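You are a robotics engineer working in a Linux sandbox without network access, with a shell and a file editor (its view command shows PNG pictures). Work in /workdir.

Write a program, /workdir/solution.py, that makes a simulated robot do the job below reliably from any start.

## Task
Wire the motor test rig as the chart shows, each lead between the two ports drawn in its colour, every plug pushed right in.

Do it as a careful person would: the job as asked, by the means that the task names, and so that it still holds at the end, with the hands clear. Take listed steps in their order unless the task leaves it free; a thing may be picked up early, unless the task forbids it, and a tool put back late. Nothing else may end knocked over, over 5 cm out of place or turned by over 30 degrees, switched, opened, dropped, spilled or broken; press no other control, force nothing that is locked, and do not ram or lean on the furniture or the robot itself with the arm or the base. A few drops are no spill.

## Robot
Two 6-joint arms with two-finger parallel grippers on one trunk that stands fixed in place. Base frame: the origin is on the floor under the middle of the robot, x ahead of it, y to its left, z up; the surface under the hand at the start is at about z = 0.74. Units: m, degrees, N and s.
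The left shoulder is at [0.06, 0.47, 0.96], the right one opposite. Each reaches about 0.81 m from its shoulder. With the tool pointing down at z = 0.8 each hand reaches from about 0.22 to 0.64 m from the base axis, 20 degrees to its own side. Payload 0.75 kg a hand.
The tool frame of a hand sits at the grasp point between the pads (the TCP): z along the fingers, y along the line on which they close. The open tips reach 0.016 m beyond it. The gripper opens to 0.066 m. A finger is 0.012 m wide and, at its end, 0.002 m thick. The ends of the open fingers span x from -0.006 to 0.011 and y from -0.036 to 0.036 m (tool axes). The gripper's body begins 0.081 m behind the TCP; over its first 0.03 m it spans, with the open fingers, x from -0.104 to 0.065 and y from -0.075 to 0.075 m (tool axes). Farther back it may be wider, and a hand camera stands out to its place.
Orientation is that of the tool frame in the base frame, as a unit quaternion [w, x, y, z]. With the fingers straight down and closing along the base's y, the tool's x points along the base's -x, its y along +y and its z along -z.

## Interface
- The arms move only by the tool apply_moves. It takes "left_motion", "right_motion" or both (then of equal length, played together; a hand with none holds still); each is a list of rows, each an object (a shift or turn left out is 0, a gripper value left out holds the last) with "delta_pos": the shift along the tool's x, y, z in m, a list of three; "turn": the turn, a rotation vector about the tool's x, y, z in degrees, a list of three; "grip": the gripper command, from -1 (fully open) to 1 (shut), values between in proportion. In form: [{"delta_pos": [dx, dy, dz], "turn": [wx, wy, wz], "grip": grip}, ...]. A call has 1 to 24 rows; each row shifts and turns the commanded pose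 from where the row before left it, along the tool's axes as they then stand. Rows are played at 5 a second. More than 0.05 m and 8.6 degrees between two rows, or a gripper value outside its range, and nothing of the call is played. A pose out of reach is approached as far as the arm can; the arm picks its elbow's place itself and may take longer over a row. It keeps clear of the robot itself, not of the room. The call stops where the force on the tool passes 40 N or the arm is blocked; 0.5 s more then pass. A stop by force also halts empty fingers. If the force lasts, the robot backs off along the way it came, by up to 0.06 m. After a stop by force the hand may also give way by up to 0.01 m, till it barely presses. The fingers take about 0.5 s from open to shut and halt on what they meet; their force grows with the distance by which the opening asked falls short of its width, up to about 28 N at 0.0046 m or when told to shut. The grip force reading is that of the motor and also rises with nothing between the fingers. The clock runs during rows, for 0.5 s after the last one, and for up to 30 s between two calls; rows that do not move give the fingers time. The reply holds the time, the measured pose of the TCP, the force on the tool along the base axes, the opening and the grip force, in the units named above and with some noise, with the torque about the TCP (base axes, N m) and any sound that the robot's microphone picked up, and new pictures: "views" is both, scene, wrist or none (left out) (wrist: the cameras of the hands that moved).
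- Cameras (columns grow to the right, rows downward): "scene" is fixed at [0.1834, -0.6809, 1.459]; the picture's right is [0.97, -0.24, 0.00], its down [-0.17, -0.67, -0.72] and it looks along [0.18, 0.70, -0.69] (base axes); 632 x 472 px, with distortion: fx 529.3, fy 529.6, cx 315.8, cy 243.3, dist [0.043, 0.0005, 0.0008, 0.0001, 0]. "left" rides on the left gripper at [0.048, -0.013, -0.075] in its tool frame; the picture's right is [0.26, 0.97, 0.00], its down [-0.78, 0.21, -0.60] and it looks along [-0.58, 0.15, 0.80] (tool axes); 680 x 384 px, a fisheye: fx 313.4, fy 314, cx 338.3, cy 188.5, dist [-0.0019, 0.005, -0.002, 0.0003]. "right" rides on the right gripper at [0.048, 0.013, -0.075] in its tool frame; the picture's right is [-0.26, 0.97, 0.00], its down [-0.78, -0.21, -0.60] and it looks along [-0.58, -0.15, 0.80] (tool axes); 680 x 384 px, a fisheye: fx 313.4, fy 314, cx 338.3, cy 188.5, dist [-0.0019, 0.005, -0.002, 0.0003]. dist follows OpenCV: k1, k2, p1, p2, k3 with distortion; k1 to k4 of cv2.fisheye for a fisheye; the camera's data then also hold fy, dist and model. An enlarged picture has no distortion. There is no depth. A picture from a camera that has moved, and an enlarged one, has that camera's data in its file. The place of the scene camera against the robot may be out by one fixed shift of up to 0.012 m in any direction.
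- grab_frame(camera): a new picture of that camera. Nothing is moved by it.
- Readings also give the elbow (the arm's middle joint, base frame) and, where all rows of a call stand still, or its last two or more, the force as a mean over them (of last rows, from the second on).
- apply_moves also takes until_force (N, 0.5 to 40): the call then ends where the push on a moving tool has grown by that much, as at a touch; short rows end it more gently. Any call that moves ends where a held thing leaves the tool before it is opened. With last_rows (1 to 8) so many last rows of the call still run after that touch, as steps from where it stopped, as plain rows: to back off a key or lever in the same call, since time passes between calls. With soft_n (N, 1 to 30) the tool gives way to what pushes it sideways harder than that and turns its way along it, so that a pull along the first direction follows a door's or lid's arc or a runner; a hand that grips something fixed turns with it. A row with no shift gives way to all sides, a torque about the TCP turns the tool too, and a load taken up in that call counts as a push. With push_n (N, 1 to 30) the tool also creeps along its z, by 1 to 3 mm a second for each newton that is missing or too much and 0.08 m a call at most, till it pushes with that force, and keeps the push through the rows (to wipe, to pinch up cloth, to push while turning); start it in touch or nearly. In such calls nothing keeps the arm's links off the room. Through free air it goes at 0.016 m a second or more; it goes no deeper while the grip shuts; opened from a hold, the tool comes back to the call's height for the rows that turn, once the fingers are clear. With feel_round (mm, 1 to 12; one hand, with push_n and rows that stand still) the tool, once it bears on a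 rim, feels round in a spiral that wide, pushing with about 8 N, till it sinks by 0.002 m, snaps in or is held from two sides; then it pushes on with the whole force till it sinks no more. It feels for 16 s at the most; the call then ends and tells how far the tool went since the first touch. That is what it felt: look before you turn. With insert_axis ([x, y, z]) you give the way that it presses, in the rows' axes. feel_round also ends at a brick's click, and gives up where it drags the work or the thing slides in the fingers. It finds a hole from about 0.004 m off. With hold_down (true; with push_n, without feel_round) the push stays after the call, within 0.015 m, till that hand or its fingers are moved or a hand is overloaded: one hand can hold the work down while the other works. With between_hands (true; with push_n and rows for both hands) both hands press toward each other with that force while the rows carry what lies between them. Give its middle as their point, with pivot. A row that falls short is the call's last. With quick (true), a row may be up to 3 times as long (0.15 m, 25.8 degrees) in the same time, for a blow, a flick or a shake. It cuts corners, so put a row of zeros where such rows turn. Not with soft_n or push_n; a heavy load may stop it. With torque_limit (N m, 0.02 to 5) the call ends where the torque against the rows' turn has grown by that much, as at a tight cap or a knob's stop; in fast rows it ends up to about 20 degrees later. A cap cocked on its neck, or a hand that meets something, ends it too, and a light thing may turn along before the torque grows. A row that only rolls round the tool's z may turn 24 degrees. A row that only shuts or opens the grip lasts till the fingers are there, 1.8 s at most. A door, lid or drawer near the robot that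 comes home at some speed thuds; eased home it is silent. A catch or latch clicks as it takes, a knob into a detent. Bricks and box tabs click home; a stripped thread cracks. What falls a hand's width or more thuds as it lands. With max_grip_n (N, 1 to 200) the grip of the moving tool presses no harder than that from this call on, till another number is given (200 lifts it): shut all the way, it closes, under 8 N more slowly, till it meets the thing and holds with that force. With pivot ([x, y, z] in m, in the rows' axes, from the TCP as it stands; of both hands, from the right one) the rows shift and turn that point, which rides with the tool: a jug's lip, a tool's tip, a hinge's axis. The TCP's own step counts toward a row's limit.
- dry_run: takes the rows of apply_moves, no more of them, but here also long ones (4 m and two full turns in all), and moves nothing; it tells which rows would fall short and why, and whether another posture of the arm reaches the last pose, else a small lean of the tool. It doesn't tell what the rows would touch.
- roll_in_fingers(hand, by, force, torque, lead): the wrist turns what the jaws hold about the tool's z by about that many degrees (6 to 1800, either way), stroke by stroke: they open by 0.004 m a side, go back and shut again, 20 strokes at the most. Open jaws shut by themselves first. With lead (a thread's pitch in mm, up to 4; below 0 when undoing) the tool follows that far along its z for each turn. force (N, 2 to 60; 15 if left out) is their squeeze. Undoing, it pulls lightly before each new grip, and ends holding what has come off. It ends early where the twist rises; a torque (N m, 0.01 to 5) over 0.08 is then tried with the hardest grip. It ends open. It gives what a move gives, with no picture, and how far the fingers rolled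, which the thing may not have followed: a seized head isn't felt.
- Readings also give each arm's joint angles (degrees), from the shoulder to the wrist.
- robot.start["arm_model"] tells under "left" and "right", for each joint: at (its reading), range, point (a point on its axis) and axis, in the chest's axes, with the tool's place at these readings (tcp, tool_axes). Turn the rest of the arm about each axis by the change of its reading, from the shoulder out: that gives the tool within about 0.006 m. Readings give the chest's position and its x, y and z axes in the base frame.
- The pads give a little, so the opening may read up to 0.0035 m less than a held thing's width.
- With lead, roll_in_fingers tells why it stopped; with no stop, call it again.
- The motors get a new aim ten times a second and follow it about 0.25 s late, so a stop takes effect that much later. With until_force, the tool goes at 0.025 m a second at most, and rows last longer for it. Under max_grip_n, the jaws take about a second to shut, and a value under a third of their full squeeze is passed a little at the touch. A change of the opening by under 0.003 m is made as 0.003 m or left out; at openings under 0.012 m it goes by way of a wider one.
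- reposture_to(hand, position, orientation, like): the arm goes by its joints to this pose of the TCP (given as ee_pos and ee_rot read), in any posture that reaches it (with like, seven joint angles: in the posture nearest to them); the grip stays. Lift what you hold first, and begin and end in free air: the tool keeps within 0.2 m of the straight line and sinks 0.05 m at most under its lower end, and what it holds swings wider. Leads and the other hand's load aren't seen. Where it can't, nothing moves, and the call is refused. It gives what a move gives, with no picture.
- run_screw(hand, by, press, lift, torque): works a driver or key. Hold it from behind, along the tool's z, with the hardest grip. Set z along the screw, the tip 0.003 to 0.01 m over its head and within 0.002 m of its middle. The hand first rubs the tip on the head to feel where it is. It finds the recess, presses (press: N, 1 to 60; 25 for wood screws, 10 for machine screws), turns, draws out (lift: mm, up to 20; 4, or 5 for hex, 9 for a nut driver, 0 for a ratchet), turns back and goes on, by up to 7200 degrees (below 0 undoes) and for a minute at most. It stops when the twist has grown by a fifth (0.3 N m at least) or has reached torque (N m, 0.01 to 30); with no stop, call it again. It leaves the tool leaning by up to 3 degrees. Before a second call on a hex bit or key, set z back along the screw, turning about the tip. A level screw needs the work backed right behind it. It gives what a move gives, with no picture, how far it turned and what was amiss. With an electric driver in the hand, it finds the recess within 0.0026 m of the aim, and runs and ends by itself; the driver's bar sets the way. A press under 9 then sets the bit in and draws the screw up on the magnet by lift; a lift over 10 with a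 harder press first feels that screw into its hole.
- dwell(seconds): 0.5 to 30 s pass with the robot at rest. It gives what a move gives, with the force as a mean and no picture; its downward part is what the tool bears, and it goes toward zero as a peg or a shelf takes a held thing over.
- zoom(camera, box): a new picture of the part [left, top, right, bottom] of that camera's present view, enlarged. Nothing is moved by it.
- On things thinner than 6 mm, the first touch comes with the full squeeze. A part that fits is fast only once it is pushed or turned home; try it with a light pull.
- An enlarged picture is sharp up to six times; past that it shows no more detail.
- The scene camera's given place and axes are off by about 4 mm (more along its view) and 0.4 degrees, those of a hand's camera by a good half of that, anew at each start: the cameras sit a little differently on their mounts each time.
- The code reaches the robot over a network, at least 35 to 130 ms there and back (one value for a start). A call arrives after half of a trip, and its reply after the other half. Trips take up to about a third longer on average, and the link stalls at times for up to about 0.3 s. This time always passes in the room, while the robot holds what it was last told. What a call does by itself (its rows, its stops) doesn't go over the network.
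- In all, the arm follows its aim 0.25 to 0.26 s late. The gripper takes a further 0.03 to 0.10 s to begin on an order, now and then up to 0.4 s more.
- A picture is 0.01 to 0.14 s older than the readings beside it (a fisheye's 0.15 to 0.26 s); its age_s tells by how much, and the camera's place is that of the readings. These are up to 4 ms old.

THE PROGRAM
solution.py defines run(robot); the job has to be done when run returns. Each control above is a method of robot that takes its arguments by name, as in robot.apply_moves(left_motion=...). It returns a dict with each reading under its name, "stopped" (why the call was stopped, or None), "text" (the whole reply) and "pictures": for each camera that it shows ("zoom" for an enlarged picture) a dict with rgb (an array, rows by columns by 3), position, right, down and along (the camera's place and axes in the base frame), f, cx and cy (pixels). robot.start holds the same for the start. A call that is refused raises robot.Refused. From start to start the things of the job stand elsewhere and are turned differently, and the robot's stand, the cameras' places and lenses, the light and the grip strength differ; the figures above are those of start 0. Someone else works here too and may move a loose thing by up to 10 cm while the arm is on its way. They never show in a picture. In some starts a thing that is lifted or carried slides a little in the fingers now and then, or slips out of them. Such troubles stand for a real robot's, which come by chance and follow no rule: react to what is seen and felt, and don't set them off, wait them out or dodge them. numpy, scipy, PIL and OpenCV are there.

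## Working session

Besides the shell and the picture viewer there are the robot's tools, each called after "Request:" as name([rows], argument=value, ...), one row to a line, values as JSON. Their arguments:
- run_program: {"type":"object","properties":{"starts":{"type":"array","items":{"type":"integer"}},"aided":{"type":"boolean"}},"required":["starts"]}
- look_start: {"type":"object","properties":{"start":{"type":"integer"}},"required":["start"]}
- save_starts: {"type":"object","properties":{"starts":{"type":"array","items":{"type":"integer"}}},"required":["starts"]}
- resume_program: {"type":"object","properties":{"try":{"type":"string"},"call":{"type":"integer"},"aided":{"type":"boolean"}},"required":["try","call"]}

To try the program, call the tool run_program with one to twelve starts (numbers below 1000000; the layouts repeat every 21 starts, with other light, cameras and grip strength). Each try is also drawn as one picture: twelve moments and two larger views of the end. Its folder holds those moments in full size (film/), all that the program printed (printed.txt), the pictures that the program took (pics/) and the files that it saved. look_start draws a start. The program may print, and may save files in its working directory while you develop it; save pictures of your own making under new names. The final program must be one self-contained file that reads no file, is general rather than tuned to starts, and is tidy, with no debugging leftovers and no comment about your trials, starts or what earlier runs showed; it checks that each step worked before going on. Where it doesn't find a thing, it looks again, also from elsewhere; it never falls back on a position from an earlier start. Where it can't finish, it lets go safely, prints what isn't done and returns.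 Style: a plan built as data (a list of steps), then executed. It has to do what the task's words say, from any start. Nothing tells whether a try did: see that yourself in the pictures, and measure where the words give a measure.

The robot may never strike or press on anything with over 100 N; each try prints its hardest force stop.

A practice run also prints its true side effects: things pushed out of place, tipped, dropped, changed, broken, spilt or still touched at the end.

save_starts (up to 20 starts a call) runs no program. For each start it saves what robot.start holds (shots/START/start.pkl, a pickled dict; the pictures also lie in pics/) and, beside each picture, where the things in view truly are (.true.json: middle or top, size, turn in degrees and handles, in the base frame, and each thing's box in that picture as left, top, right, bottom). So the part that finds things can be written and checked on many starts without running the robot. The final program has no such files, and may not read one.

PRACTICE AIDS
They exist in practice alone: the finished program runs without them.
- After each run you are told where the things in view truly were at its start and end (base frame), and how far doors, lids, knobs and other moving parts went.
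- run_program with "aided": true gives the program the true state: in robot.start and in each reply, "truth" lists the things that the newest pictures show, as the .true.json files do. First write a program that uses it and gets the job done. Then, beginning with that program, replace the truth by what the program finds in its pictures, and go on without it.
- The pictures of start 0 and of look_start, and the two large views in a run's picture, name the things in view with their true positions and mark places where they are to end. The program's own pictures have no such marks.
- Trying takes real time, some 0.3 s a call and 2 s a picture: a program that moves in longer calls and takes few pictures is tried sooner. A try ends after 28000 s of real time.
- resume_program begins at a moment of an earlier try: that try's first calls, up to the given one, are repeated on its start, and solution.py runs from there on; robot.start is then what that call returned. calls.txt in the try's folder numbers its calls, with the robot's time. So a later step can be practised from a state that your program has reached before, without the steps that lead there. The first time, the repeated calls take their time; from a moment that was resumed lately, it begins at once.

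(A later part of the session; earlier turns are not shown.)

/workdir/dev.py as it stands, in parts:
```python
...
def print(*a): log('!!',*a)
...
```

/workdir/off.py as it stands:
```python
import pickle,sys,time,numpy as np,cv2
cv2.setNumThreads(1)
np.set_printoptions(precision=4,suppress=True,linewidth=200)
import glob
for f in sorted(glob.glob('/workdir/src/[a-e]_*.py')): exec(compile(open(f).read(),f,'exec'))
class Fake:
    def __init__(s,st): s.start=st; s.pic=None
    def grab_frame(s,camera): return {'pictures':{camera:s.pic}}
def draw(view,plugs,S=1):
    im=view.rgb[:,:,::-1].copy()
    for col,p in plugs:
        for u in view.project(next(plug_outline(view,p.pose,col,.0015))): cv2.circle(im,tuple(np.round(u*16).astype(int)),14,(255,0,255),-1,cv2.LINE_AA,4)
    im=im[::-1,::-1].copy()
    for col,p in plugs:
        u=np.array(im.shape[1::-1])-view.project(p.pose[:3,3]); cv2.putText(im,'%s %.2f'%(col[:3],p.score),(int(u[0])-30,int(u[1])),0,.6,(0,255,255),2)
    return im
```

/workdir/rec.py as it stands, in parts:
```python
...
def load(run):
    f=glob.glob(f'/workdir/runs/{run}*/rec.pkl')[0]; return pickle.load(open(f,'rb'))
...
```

Request:
run_program(starts=[132,133,134,135,136,137,138,139,140,141,142,143])

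```text
start 132: the program ran to its end; ended at 843 s after 483 calls; force stops 0; side effects: none; picture: runs/030_start132/film.png
truly, at the start (base frame, m): red test lead middle [0.37, 0.358, 0.743]; red plug middle [0.492, 0.344, 0.746], turned -109.0 degrees; red plug middle [0.474, 0.293, 0.746], turned -109.0 degrees; black test lead middle [0.326, 0.052, 0.743]; black plug middle [0.454, 0.05, 0.746], turned -101.0 degrees; black plug middle [0.431, 0.004, 0.746], turned -99.0 degrees; white test lead middle [0.355, -0.156, 0.743]; white plug middle [0.477, -0.16, 0.746], turned -105.0 degrees; white plug middle [0.463, -0.212, 0.746], turned -105.0 degrees; yellow test lead middle [0.3, 0.135, 0.743]; yellow plug middle [0.414, 0.18, 0.746], turned -81.0 degrees; yellow plug middle [0.422, 0.127, 0.746], turned -81.0 degrees; blue test lead middle [0.376, -0.362, 0.743]; blue plug middle [0.496, -0.336, 0.746], turned -91.0 degrees; blue plug middle [0.495, -0.39, 0.746], turned -91.0 degrees; green test lead middle [0.323, -0.055, 0.743]
truly, at the end (base frame, m): red test lead middle [0.419, 0.158, 0.769]; red plug middle [0.527, 0.265, 0.785], turned -90.0 degrees; red plug middle [0.527, 0.055, 0.785], turned -90.0 degrees; black test lead middle [0.42, 0.123, 0.764]; black plug middle [0.527, 0.225, 0.785], turned -90.0 degrees; black plug middle [0.527, 0.022, 0.785], turned -90.0 degrees; white test lead middle [0.423, 0.067, 0.765]; white plug middle [0.526, 0.13, 0.785], turned -90.0 degrees; yellow test lead middle [0.423, -0.119, 0.778]; yellow plug middle [0.527, -0.044, 0.785], turned -95.0 degrees; yellow plug middle [0.527, -0.192, 0.785], turned 90.0 degrees; blue test lead middle [0.416, -0.163, 0.766]; blue plug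 middle [0.527, -0.258, 0.785], turned -90.0 degrees; green test lead middle [0.412, -0.168, 0.763]; green plug middle [0.527, -0.11, 0.785], turned -90.0 degrees; green plug middle [0.527, -0.225, 0.785], turned -90.0 degrees
seated [0, 1, 2, 3, 4, 5, 6, 7, 8, 9, 10, 11]

start 133: the program ran to its end; ended at 960 s after 545 calls; force stops 0; side effects: none; picture: runs/030_start133/film.png
truly, at the start (base frame, m): red test lead middle [0.312, 0.332, 0.744]; red plug middle [0.416, 0.397, 0.746], turned -71.0 degrees; red plug middle [0.433, 0.346, 0.746], turned -71.0 degrees; black test lead middle [0.351, 0.084, 0.743]; black plug middle [0.447, 0.159, 0.746], turned -65.0 degrees; black plug middle [0.47, 0.11, 0.746], turned -65.0 degrees; white test lead middle [0.368, -0.08, 0.743]; white plug middle [0.486, -0.048, 0.746], turned -88.0 degrees; white plug middle [0.488, -0.102, 0.746], turned -88.0 degrees; yellow test lead middle [0.363, 0.284, 0.743]; yellow plug middle [0.486, 0.277, 0.746], turned -106.0 degrees; yellow plug middle [0.471, 0.225, 0.746], turned -106.0 degrees; blue test lead middle [0.313, -0.25, 0.743]; blue plug middle [0.393, -0.157, 0.746], turned -53.0 degrees; blue plug middle [0.425, -0.2, 0.746], turned -53.0 degrees; green test lead middle [0.314, 0.015, 0.744]
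truly, at the end (base frame, m): red test lead middle [0.42, 0.262, 0.767]; red plug middle [0.527, 0.365, 0.785], turned -90.0 degrees; red plug middle [0.527, 0.155, 0.785], turned -90.0 degrees; black test lead middle [0.42, 0.224, 0.763]; black plug middle [0.527, 0.325, 0.785], turned -90.0 degrees; black plug middle [0.527, 0.122, 0.785], turned -90.0 degrees; white test lead middle [0.415, 0.149, 0.765]; white plug middle [0.526, 0.089, 0.785], turned 112.0 degrees; white plug middle [0.526, 0.23, 0.785], turned 90.0 degrees; yellow test lead middle [0.428, -0.016, 0.767]; yellow plug middle [0.527, -0.092, 0.785], turned -90.0 degrees; yellow plug middle [0.527, 0.056, 0.785], turned -90.0 degrees; blue test lead middle [0.432, -0.067, 0.772]; blue plug middle [0.527, -0.158, 0.785], turned -90.0 degrees; blue plug middle [0.527, 0.023, 0.785], turned -90.0 degrees; green test lead middle [0.412, -0.065, 0.762]
seated [0, 1, 2, 3, 4, 5, 6, 7, 8, 9, 10, 11]

start 134: the program ran to its end; ended at 817 s after 478 calls; force stops 0; side effects: none; picture: runs/030_start134/film.png
truly, at the start (base frame, m): red test lead middle [0.342, 0.459, 0.743]; red plug middle [0.456, 0.414, 0.746], turned -124.0 degrees; red plug middle [0.425, 0.37, 0.746], turned -124.0 degrees; black test lead middle [0.317, 0.038, 0.743]; black plug middle [0.409, 0.119, 0.746], turned -61.0 degrees; black plug middle [0.435, 0.072, 0.746], turned -61.0 degrees; white test lead middle [0.311, -0.157, 0.743]; white plug middle [0.423, -0.116, 0.746], turned -86.0 degrees; white plug middle [0.434, -0.169, 0.746], turned -85.0 degrees; yellow test lead middle [0.285, 0.16, 0.743]; yellow plug middle [0.394, 0.216, 0.746], turned -75.0 degrees; yellow plug middle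 [0.408, 0.164, 0.746], turned -75.0 degrees; blue test lead middle [0.275, -0.238, 0.743]; blue plug middle [0.396, -0.258, 0.746], turned -112.0 degrees; blue plug middle [0.376, -0.308, 0.746], turned -112.0 degrees; green test lead middle [0.289, -0.064, 0.743]
truly, at the end (base frame, m): red test lead middle [0.369, 0.209, 0.769]; red plug middle [0.477, 0.315, 0.785], turned -90.0 degrees; red plug middle [0.477, 0.105, 0.785], turned -90.0 degrees; black test lead middle [0.37, 0.174, 0.763]; black plug middle [0.477, 0.275, 0.785], turned -90.0 degrees; black plug middle [0.477, 0.072, 0.785], turned -90.0 degrees; white test lead middle [0.363, 0.115, 0.764]; white plug middle [0.476, 0.18, 0.785], turned -90.0 degrees; white plug middle [0.476, 0.039, 0.785], turned -90.0 degrees; yellow test lead middle [0.369, -0.068, 0.766]; yellow plug middle [0.477, 0.006, 0.785], turned -90.0 degrees; yellow plug middle [0.477, -0.142, 0.785], turned 90.0 degrees; blue test lead middle [0.366, -0.117, 0.766]; blue plug middle [0.477, -0.027, 0.785], turned -90.0 degrees; blue plug middle [0.477, -0.208, 0.785], turned -90.0 degrees; green test lead middle [0.362, -0.119, 0.761]
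seated [0, 1, 2, 3, 4, 5, 6, 7, 8, 9, 10, 11]

start 135: the program ran to its end; ended at 713 s after 429 calls; force stops 0; side effects: none; picture: runs/030_start135/film.png
truly, at the start (base frame, m): red test lead middle [0.317, 0.39, 0.743]; red plug middle [0.439, 0.404, 0.746], turned -96.0 degrees; red plug middle [0.434, 0.351, 0.746], turned -96.0 degrees; black test lead middle [0.315, 0.166, 0.743]; black plug middle [0.436, 0.142, 0.746], turned -114.0 degrees; black plug middle [0.414, 0.093, 0.746], turned -114.0 degrees; white test lead middle [0.264, -0.14, 0.743]; white plug middle [0.383, -0.112, 0.746], turned -89.0 degrees; white plug middle [0.383, -0.166, 0.746], turned -89.0 degrees; yellow test lead middle [0.322, 0.264, 0.743]; yellow plug middle [0.439, 0.301, 0.746], turned -86.0 degrees; yellow plug middle [0.444, 0.247, 0.746], turned -86.0 degrees; blue test lead middle [0.287, -0.333, 0.743]; blue plug middle [0.363, -0.236, 0.746], turned -51.0 degrees; blue plug middle [0.397, -0.278, 0.746], turned -51.0 degrees; green test lead middle [0.295, -0.039, 0.743]
truly, at the end (base frame, m): red test lead middle [0.371, 0.204, 0.766]; red plug middle [0.477, 0.315, 0.785], turned -90.0 degrees; red plug middle [0.477, 0.105, 0.785], turned -90.0 degrees; black test lead middle [0.37, 0.172, 0.761]; black plug middle [0.477, 0.275, 0.785], turned -90.0 degrees; black plug middle [0.477, 0.072, 0.785], turned -90.0 degrees; white test lead middle [0.379, 0.119, 0.771]; white plug middle [0.476, 0.039, 0.785], turned -90.0 degrees; white plug middle [0.476, 0.18, 0.785], turned -90.0 degrees; yellow test lead middle [0.364, -0.067, 0.763]; yellow plug middle [0.477, 0.006, 0.785], turned -90.0 degrees; yellow plug middle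 [0.477, -0.142, 0.785], turned -90.0 degrees; blue test lead middle [0.365, -0.116, 0.768]; blue plug middle [0.477, -0.027, 0.785], turned -90.0 degrees; blue plug middle [0.477, -0.208, 0.785], turned -90.0 degrees; green test lead middle [0.362, -0.118, 0.763]
seated [0, 1, 2, 3, 4, 5, 6, 7, 8, 9, 10, 11]

start 136: the program ran to its end; ended at 911 s after 511 calls; force stops 0; side effects: none; picture: runs/030_start136/film.png
truly, at the start (base frame, m): red test lead middle [0.384, 0.489, 0.743]; red plug middle [0.499, 0.444, 0.746], turned -124.0 degrees; red plug middle [0.468, 0.399, 0.746], turned -124.0 degrees; black test lead middle [0.333, 0.093, 0.746]; black plug middle [0.413, 0.172, 0.746], turned -67.0 degrees; black plug middle [0.458, 0.136, 0.746], turned -62.0 degrees; white test lead middle [0.333, -0.03, 0.743]; white plug middle [0.45, -0.065, 0.746], turned -119.0 degrees; white plug middle [0.424, -0.112, 0.746], turned -119.0 degrees; yellow test lead middle [0.31, 0.345, 0.743]; yellow plug middle [0.43, 0.322, 0.746], turned -114.0 degrees; yellow plug middle [0.409, 0.272, 0.746], turned -114.0 degrees; blue test lead middle [0.338, -0.143, 0.743]; blue plug middle [0.459, -0.162, 0.746], turned -111.0 degrees; blue plug middle [0.439, -0.212, 0.746], turned -111.0 degrees; green test lead middle [0.358, 0.074, 0.743]
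truly, at the end (base frame, m): red test lead middle [0.42, 0.26, 0.766]; red plug middle [0.527, 0.365, 0.785], turned -90.0 degrees; red plug middle [0.527, 0.155, 0.785], turned -90.0 degrees; black test lead middle [0.42, 0.223, 0.763]; black plug middle [0.527, 0.325, 0.785], turned -90.0 degrees; black plug middle [0.527, 0.122, 0.785], turned -90.0 degrees; white test lead middle [0.413, 0.16, 0.763]; white plug middle [0.526, 0.23, 0.785], turned -90.0 degrees; white plug middle [0.526, 0.089, 0.785], turned -90.0 degrees; yellow test lead middle [0.413, -0.017, 0.765]; yellow plug middle [0.527, 0.056, 0.785], turned -90.0 degrees; yellow plug middle [0.527, -0.092, 0.785], turned -90.0 degrees; blue test lead middle [0.426, -0.076, 0.779]; blue plug middle [0.527, 0.023, 0.785], turned -90.0 degrees; blue plug middle [0.527, -0.158, 0.785], turned -90.0 degrees; green test lead middle [0.411, -0.067, 0.764]
seated [0, 1, 2, 3, 4, 5, 6, 7, 8, 9, 10, 11]

start 137: the program ran to its end; ended at 815 s after 460 calls; force stops 0; side effects: none; picture: runs/030_start137/film.png
truly, at the start (base frame, m): red test lead middle [0.271, 0.429, 0.743]; red plug middle [0.388, 0.47, 0.746], turned -83.0 degrees; red plug middle [0.392, 0.416, 0.746], turned -78.0 degrees; black test lead middle [0.362, 0.147, 0.743]; black plug middle [0.47, 0.206, 0.746], turned -74.0 degrees; black plug middle [0.485, 0.154, 0.746], turned -74.0 degrees; white test lead middle [0.362, -0.063, 0.743]; white plug middle [0.465, 0.002, 0.746], turned -71.0 degrees; white plug middle [0.483, -0.049, 0.746], turned -71.0 degrees; yellow test lead middle [0.354, 0.377, 0.744]; yellow plug middle [0.474, 0.386, 0.746], turned -98.0 degrees; yellow plug middle [0.471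, 0.337, 0.746], turned -97.0 degrees; blue test lead middle [0.329, -0.206, 0.743]; blue plug middle [0.406, -0.11, 0.746], turned -51.0 degrees; blue plug middle [0.439, -0.153, 0.746], turned -51.0 degrees; green test lead middle [0.349, 0.049, 0.743]
truly, at the end (base frame, m): red test lead middle [0.421, 0.31, 0.764]; red plug middle [0.527, 0.415, 0.785], turned -90.0 degrees; red plug middle [0.527, 0.205, 0.785], turned -90.0 degrees; black test lead middle [0.42, 0.272, 0.763]; black plug middle [0.527, 0.375, 0.785], turned -89.0 degrees; black plug middle [0.527, 0.172, 0.785], turned -90.0 degrees; white test lead middle [0.413, 0.21, 0.763]; white plug middle [0.526, 0.28, 0.785], turned -90.0 degrees; white plug middle [0.526, 0.139, 0.785], turned -90.0 degrees; yellow test lead middle [0.432, 0.03, 0.764]; yellow plug middle [0.527, -0.042, 0.785], turned -91.0 degrees; yellow plug middle [0.527, 0.106, 0.785], turned -90.0 degrees; blue test lead middle [0.421, -0.014, 0.778]; blue plug middle [0.527, -0.108, 0.785], turned -90.0 degrees; blue plug middle [0.527, 0.073, 0.785], turned -92.0 degrees; green test lead middle [0.412, -0.016, 0.762]
seated [0, 1, 2, 3, 4, 5, 6, 7, 8, 9, 10, 11]

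start 138: the program ran to its end; ended at 1035 s after 589 calls; force stops 0; side effects: none; picture: runs/030_start138/film.png
truly, at the start (base frame, m): red test lead middle [0.269, 0.25, 0.744]; red plug middle [0.347, 0.346, 0.746], turned -51.0 degrees; red plug middle [0.378, 0.304, 0.746], turned -54.0 degrees; black test lead middle [0.259, 0.139, 0.743]; black plug middle [0.382, 0.126, 0.746], turned -109.0 degrees; black plug middle [0.364, 0.075, 0.746], turned -109.0 degrees; white test lead middle [0.272, -0.137, 0.743]; white plug middle [0.383, -0.085, 0.746], turned -78.0 degrees; white plug middle [0.394, -0.138, 0.746], turned -78.0 degrees; yellow test lead middle [0.318, 0.212, 0.744]; yellow plug middle [0.441, 0.221, 0.746], turned -98.0 degrees; yellow plug middle [0.431, 0.168, 0.746], turned -98.0 degrees; blue test lead middle [0.378, -0.284, 0.743]; blue plug middle [0.499, -0.263, 0.746], turned -93.0 degrees; blue plug middle [0.497, -0.317, 0.746], turned -93.0 degrees; green test lead middle [0.311, 0.051, 0.743]
truly, at the end (base frame, m): red test lead middle [0.405, 0.202, 0.773]; red plug middle [0.477, 0.105, 0.785], turned 89.0 degrees; red plug middle [0.477, 0.315, 0.785], turned 91.0 degrees; black test lead middle [0.37, 0.175, 0.763]; black plug middle [0.477, 0.275, 0.785], turned -89.0 degrees; black plug middle [0.477, 0.072, 0.785], turned -90.0 degrees; white test lead middle [0.37, 0.103, 0.772]; white plug middle [0.476, 0.039, 0.785], turned 91.0 degrees; white plug middle [0.476, 0.18, 0.785], turned -90.0 degrees; yellow test lead middle [0.371, -0.058, 0.774]; yellow plug middle [0.477, 0.006, 0.785], turned -90.0 degrees; yellow plug middle [0.477, -0.142, 0.785], turned 90.0 degrees;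 blue test lead middle [0.395, -0.113, 0.778]; blue plug middle [0.477, -0.027, 0.785], turned 91.0 degrees; blue plug middle [0.477, -0.208, 0.785], turned -90.0 degrees; green test lead middle [0.362, -0.118, 0.763]
seated [0, 1, 2, 3, 4, 5, 6, 7, 8, 9, 10, 11]

start 139: the program ran to its end; ended at 802 s after 472 calls; force stops 0; side effects: none; picture: runs/030_start139/film.png
truly, at the start (base frame, m): red test lead middle [0.3, 0.47, 0.743]; red plug middle [0.423, 0.48, 0.746], turned -98.0 degrees; red plug middle [0.415, 0.426, 0.746], turned -98.0 degrees; black test lead middle [0.264, 0.18, 0.744]; black plug middle [0.385, 0.161, 0.746], turned -111.0 degrees; black plug middle [0.365, 0.11, 0.746], turned -113.0 degrees; white test lead middle [0.31, 0.003, 0.743]; white plug middle [0.427, -0.033, 0.746], turned -120.0 degrees; white plug middle [0.4, -0.08, 0.746], turned -120.0 degrees; yellow test lead middle [0.281, 0.252, 0.744]; yellow plug middle [0.4, 0.29, 0.746], turned -85.0 degrees; yellow plug middle [0.401, 0.236, 0.746], turned -85.0 degrees; blue test lead middle [0.283, -0.153, 0.743]; blue plug middle [0.406, -0.149, 0.746], turned -101.0 degrees; blue plug middle [0.396, -0.202, 0.746], turned -101.0 degrees; green test lead middle [0.311, 0.062, 0.745]
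truly, at the end (base frame, m): red test lead middle [0.37, 0.26, 0.765]; red plug middle [0.477, 0.365, 0.785], turned -90.0 degrees; red plug middle [0.477, 0.155, 0.785], turned -90.0 degrees; black test lead middle [0.37, 0.221, 0.766]; black plug middle [0.477, 0.122, 0.785], turned 90.0 degrees; black plug middle [0.477, 0.325, 0.785], turned 90.0 degrees; white test lead middle [0.363, 0.156, 0.763]; white plug middle [0.476, 0.23, 0.785], turned -89.0 degrees; white plug middle [0.476, 0.089, 0.785], turned -90.0 degrees; yellow test lead middle [0.37, -0.029, 0.776]; yellow plug middle [0.477, 0.056, 0.785], turned -90.0 degrees; yellow plug middle [0.477, -0.092, 0.785], turned 90.0 degrees; blue test lead middle [0.367, -0.068, 0.762]; blue plug middle [0.477, 0.023, 0.785], turned -90.0 degrees; blue plug middle [0.477, -0.158, 0.785], turned -90.0 degrees; green test lead middle [0.362, -0.071, 0.763]
seated [0, 1, 2, 3, 4, 5, 6, 7, 8, 9, 10, 11]

start 140: the program ran to its end; ended at 1155 s after 655 calls; force stops 4, the hardest at 60 N; side effects: none; picture: runs/030_start140/film.png
truly, at the start (base frame, m): red test lead middle [0.301, 0.353, 0.743]; red plug middle [0.398, 0.428, 0.746], turned -65.0 degrees; red plug middle [0.421, 0.379, 0.746], turned -65.0 degrees; black test lead middle [0.307, 0.017, 0.745]; black plug middle [0.387, 0.112, 0.746], turned -53.0 degrees; black plug middle [0.417, 0.068, 0.746], turned -52.0 degrees; white test lead middle [0.264, -0.094, 0.743]; white plug middle [0.384, -0.118, 0.746], turned -114.0 degrees; white plug middle [0.362, -0.167, 0.746], turned -114.0 degrees; yellow test lead middle [0.296, 0.213, 0.743]; yellow plug middle [0.415, 0.247, 0.746], turned -87.0 degrees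; yellow plug middle [0.417, 0.193, 0.746], turned -87.0 degrees; blue test lead middle [0.372, -0.315, 0.743]; blue plug middle [0.491, -0.283, 0.746], turned -88.0 degrees; blue plug middle [0.493, -0.337, 0.746], turned -88.0 degrees; green test lead middle [0.301, -0.005, 0.744]
truly, at the end (base frame, m): red test lead middle [0.37, 0.21, 0.766]; red plug middle [0.477, 0.315, 0.785], turned -90.0 degrees; red plug middle [0.477, 0.105, 0.785], turned -90.0 degrees; black test lead middle [0.37, 0.175, 0.764]; black plug middle [0.477, 0.275, 0.785], turned -90.0 degrees; black plug middle [0.477, 0.072, 0.785], turned -90.0 degrees; white test lead middle [0.418, 0.102, 0.835]; white plug middle [0.476, 0.039, 0.785], turned 92.0 degrees; white plug middle [0.475, 0.18, 0.785], turned 91.0 degrees; yellow test lead middle [0.382, -0.042, 0.788]; yellow plug middle [0.477, 0.006, 0.785], turned -90.0 degrees; yellow plug middle [0.477, -0.142, 0.785], turned -90.0 degrees; blue test lead middle [0.366, -0.117, 0.766]; blue plug middle [0.477, -0.027, 0.785], turned -90.0 degrees; green test lead middle [0.361, -0.117, 0.763]; green plug middle [0.477, -0.06, 0.785], turned -90.0 degrees
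seated [0, 1, 2, 3, 4, 5, 6, 7, 8, 9, 10, 11]

start 141: the program ran to its end; ended at 975 s after 514 calls; force stops 0; side effects: none; picture: runs/030_start141/film.png
truly, at the start (base frame, m): red test lead middle [0.34, 0.374, 0.744]; red plug middle [0.431, 0.436, 0.746], turned -77.0 degrees; red plug middle [0.474, 0.392, 0.746], turned -72.0 degrees; black test lead middle [0.366, 0.136, 0.743]; black plug middle [0.476, 0.191, 0.746], turned -76.0 degrees; black plug middle [0.489, 0.138, 0.746], turned -76.0 degrees; white test lead middle [0.341, -0.038, 0.743]; white plug middle [0.455, -0.075, 0.746], turned -119.0 degrees; white plug middle [0.433, -0.119, 0.746], turned -121.0 degrees; yellow test lead middle [0.347, 0.339, 0.744]; yellow plug middle [0.474, 0.34, 0.746], turned -97.0 degrees; yellow plug middle [0.454, 0.291, 0.746], turned -103.0 degrees; blue test lead middle [0.376, -0.185, 0.743]; blue plug middle [0.49, -0.231, 0.746], turned -125.0 degrees; blue plug middle [0.459, -0.275, 0.746], turned -125.0 degrees; green test lead middle [0.339, 0.047, 0.743]
truly, at the end (base frame, m): red test lead middle [0.42, 0.264, 0.769]; red plug middle [0.527, 0.365, 0.785], turned -90.0 degrees; red plug middle [0.527, 0.155, 0.785], turned -126.0 degrees; black test lead middle [0.42, 0.223, 0.762]; black plug middle [0.527, 0.325, 0.785], turned -90.0 degrees; black plug middle [0.527, 0.122, 0.785], turned -90.0 degrees; white test lead middle [0.413, 0.158, 0.763]; white plug middle [0.526, 0.23, 0.785], turned -90.0 degrees; white plug middle [0.526, 0.089, 0.785], turned -90.0 degrees; yellow test lead middle [0.413, -0.016, 0.765]; yellow plug middle [0.527, 0.056, 0.785], turned -90.0 degrees; yellow plug middle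 [0.527, -0.092, 0.785], turned -90.0 degrees; blue test lead middle [0.424, -0.075, 0.78]; blue plug middle [0.527, -0.158, 0.785], turned -90.0 degrees; green test lead middle [0.411, -0.068, 0.763]; green plug middle [0.527, -0.01, 0.785], turned -90.0 degrees
seated [0, 1, 2, 3, 4, 5, 6, 7, 8, 9, 10, 11]

start 142: the program ran to its end; ended at 766 s after 449 calls; force stops 0; side effects: none; picture: runs/030_start142/film.png
truly, at the start (base frame, m): red test lead middle [0.37, 0.294, 0.743]; red plug middle [0.49, 0.32, 0.746], turned -90.0 degrees; red plug middle [0.49, 0.266, 0.746], turned -91.0 degrees; black test lead middle [0.357, 0.164, 0.744]; black plug middle [0.424, 0.062, 0.746], turned -155.0 degrees; black plug middle [0.394, 0.051, 0.746], turned -151.0 degrees; white test lead middle [0.336, -0.172, 0.743]; white plug middle [0.457, -0.164, 0.746], turned -99.0 degrees; white plug middle [0.449, -0.218, 0.746], turned -99.0 degrees; yellow test lead middle [0.35, 0.178, 0.745]; yellow plug middle [0.446, 0.255, 0.746], turned -65.0 degrees; yellow plug middle [0.48, 0.173, 0.748], turned -84.0 degrees; blue test lead middle [0.371, -0.34, 0.743]; blue plug middle [0.472, -0.27, 0.746], turned -68.0 degrees; blue plug middle [0.492, -0.32, 0.746], turned -68.0 degrees; green test lead middle [0.343, -0.013, 0.743]
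truly, at the end (base frame, m): red test lead middle [0.42, 0.16, 0.766]; red plug middle [0.527, 0.265, 0.785], turned -90.0 degrees; red plug middle [0.527, 0.055, 0.785], turned -90.0 degrees; black test lead middle [0.419, 0.124, 0.765]; black plug middle [0.527, 0.225, 0.785], turned -90.0 degrees; black plug middle [0.527, 0.022, 0.785], turned -90.0 degrees; white test lead middle [0.413, 0.059, 0.763]; white plug middle [0.526, 0.13, 0.785], turned -90.0 degrees; white plug middle [0.526, -0.011, 0.785], turned -90.0 degrees; yellow test lead middle [0.413, -0.118, 0.767]; yellow plug middle [0.527, -0.192, 0.785], turned 90.0 degrees; yellow plug middle [0.527, -0.044, 0.785], turned 90.0 degrees; blue test lead middle [0.415, -0.166, 0.768]; blue plug middle [0.527, -0.077, 0.785], turned -90.0 degrees; blue plug middle [0.527, -0.258, 0.785], turned -90.0 degrees; green test lead middle [0.412, -0.168, 0.763]
seated [0, 1, 2, 3, 4, 5, 6, 7, 8, 9, 10, 11]

start 143: the program ran to its end; ended at 821 s after 465 calls; force stops 0; side effects: none; picture: runs/030_start143/film.png
truly, at the start (base frame, m): red test lead middle [0.328, 0.321, 0.743]; red plug middle [0.437, 0.378, 0.746], turned -75.0 degrees; red plug middle [0.451, 0.326, 0.746], turned -75.0 degrees; black test lead middle [0.279, 0.027, 0.744]; black plug middle [0.399, 0.053, 0.746], turned -90.0 degrees; black plug middle [0.399, -0.001, 0.746], turned -91.0 degrees; white test lead middle [0.284, -0.13, 0.743]; white plug middle [0.403, -0.104, 0.746], turned -91.0 degrees; white plug middle [0.403, -0.158, 0.746], turned -91.0 degrees; yellow test lead middle [0.319, 0.191, 0.743]; yellow plug middle [0.409, 0.274, 0.746], turned -60.0 degrees; yellow plug middle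 [0.436, 0.227, 0.746], turned -60.0 degrees; blue test lead middle [0.337, -0.239, 0.743]; blue plug middle [0.46, -0.245, 0.746], turned -105.0 degrees; blue plug middle [0.445, -0.297, 0.746], turned -105.0 degrees; green test lead middle [0.359, 0.005, 0.743]
truly, at the end (base frame, m): red test lead middle [0.422, 0.201, 0.763]; red plug middle [0.527, 0.315, 0.785], turned -90.0 degrees; red plug middle [0.527, 0.105, 0.785], turned -90.0 degrees; black test lead middle [0.419, 0.172, 0.766]; black plug middle [0.527, 0.275, 0.785], turned -90.0 degrees; black plug middle [0.527, 0.072, 0.785], turned -90.0 degrees; white test lead middle [0.427, 0.134, 0.777]; white plug middle [0.526, 0.039, 0.785], turned -90.0 degrees; white plug middle [0.526, 0.18, 0.785], turned 90.0 degrees; yellow test lead middle [0.414, -0.067, 0.763]; yellow plug middle [0.527, 0.006, 0.785], turned -90.0 degrees; yellow plug middle [0.527, -0.142, 0.785], turned -90.0 degrees; blue test lead middle [0.416, -0.117, 0.768]; blue plug middle [0.527, -0.027, 0.785], turned -90.0 degrees; blue plug middle [0.527, -0.208, 0.785], turned -90.0 degrees; green test lead middle [0.411, -0.118, 0.763]
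seated [0, 1, 2, 3, 4, 5, 6, 7, 8, 9, 10, 11]
```

```bash
cd /workdir && python3 summ.py 030 500 | grep -A1 -E "start(140|133|136|138|141)"; python3 - <<'EOF'
import os; os.chdir('/workdir')
from rec import *
st,R,M=load('030_start140')
for k,m in enumerate(M):
    if m['reply']['stopped'] or k>len(M)-5:
        for mm_ in M[k-1:k+1] if m['reply']['stopped'] else [m]:
            print(mm_['arm'],mm_['by'],mm_['pic'],mm_['n'],(mm_['tool'][:3,3]*1000).round(),(mm_['reply']['stopped'] or '')[:90],np.round(mm_['reply'][mm_['arm']+'_contact_force']),mm_['reply'][mm_['arm']+'_finger_gap'])
        print()
EOF
```

```text
030_start133 end 959.8 s, 173 pics, 544 calls seated 12
   bla: *13x2 | whi: P@44 EDGE0.88@54 *13 s1 *13 | gre: *13x2 | yel: pop@89 !! yellow lead: another lead came out of its port as the yellow plug was lifted@89 s1 *13 M@98 s2 *13 | red: *13x2 | blu: *13x2 | whi: iNone@150 EDGE0.78@156 *13 | gre: !! All leads are wired as the chart shows.@173
--
030_start136 end 910.4 s, 155 pics, 510 calls seated 12
   bla: *16x2 | whi: *13 s2 *13 | gre: *13x2 | yel: *13 s4 *13 | red: *13 *16 | blu: *13 AFRESH@125 pop@128 *13 M@133 s4 *16 | gre: !! All leads are wired as the chart shows.@155
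--
030_start138 end 1034.8 s, 177 pics, 588 calls seated 12
   bla: *16 s5 EDGE0.90@34 bad@34 s4 *16 | whi: P@43 *13 s2 *13 | gre: *13x2 | yel: *13 s1 *16 | red: *13 OVER@114 AFRESH@115 pop@118 *19 *13 | blu: *19 AFRESH@148 pop@151 *16x2 | gre: !! All leads are wired as the chart shows.@177
--
030_start140 end 1154.5 s, 210 pics, 654 calls seated 12
   bla: *13x2 | whi: P@38 *13 s5 *13 | gre: *13 nbtw@73 *16 | yel: F48@82 F60@82 F47@82 pop, pop@82 F40@82 *13 s1 *13 | red: *13x2 | blu: *16 s4 *13 | whi: iNone@137x2 NOGRIP@140x22 FAILED@161 | whi: NOGRIP@167 P@168 s5 *13 AFRESH@182 pop@185 *13x2 | gre: !! All leads are wired as the chart shows.@210
030_start141 end 974.3 s, 156 pics, 513 calls seated 12
   bla: *13 bad@35 *13 | whi: *13x2 | gre: *13x2 | yel: *13x2 | red: *16x2 | blu: *16 AFRESH@124 pop@127 *13 M@131 s5 s4 EDGE0.87@140 *16 | gre: !! All leads are wired as the chart shows.@156
right ['push_home', 'release', 'grip'] 82 0 [453. -65. 841.]  [ 3.  5. -4.] 0.0659
right ['park', 'travel', 'move'] 83 17 [401. -95. 866.] stopped in row 6 (right hand): the force on the tool passed its limit at 48 N (the reading [-0.  8. -5.] 0.0662

right ['park', 'travel', 'move'] 83 1 [402. -96. 867.]  [  5.  18. -13.] 0.0662
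right ['park', 'travel', 'move'] 83 14 [384. -93. 865.] stopped in row 3 (right hand): the force on the tool passed its limit at 60 N (the reading [ 2.  9. -6.] 0.0659

right ['park', 'travel', 'move'] 83 1 [386. -93. 866.]  [  7.  15. -10.] 0.0659
right ['park', 'travel', 'move'] 83 14 [378. -90. 862.] stopped in row 3 (right hand): the force on the tool passed its limit at 47 N (the reading [ 1.  4. -6.] 0.0659

right ['park', 'travel', 'move'] 83 1 [384. -89. 866.]  [  4.   9. -10.] 0.0659
right ['park', 'travel', 'move'] 83 14 [ 367. -109.  876.] stopped in row 4 (right hand): the force on the tool passed its limit at 40 N (the reading [-5. -6.  0.] 0.0659

left ['inspect', 'travel', 'move'] 209 1 [427.  68. 838.]  [ 6. -9. -4.] 0.0659

left ['inspect', 'travel', 'move'] 210 2 [447.  37. 840.]  [-7.  8.  1.] 0.0659

left ['park', 'travel', 'move'] 211 18 [331. 402. 982.]  [ 7. -3.  0.] 0.0659

right ['park', 'travel', 'move'] 211 1 [ 330. -400.  981.]  [-6. -1. -3.] 0.0659
```

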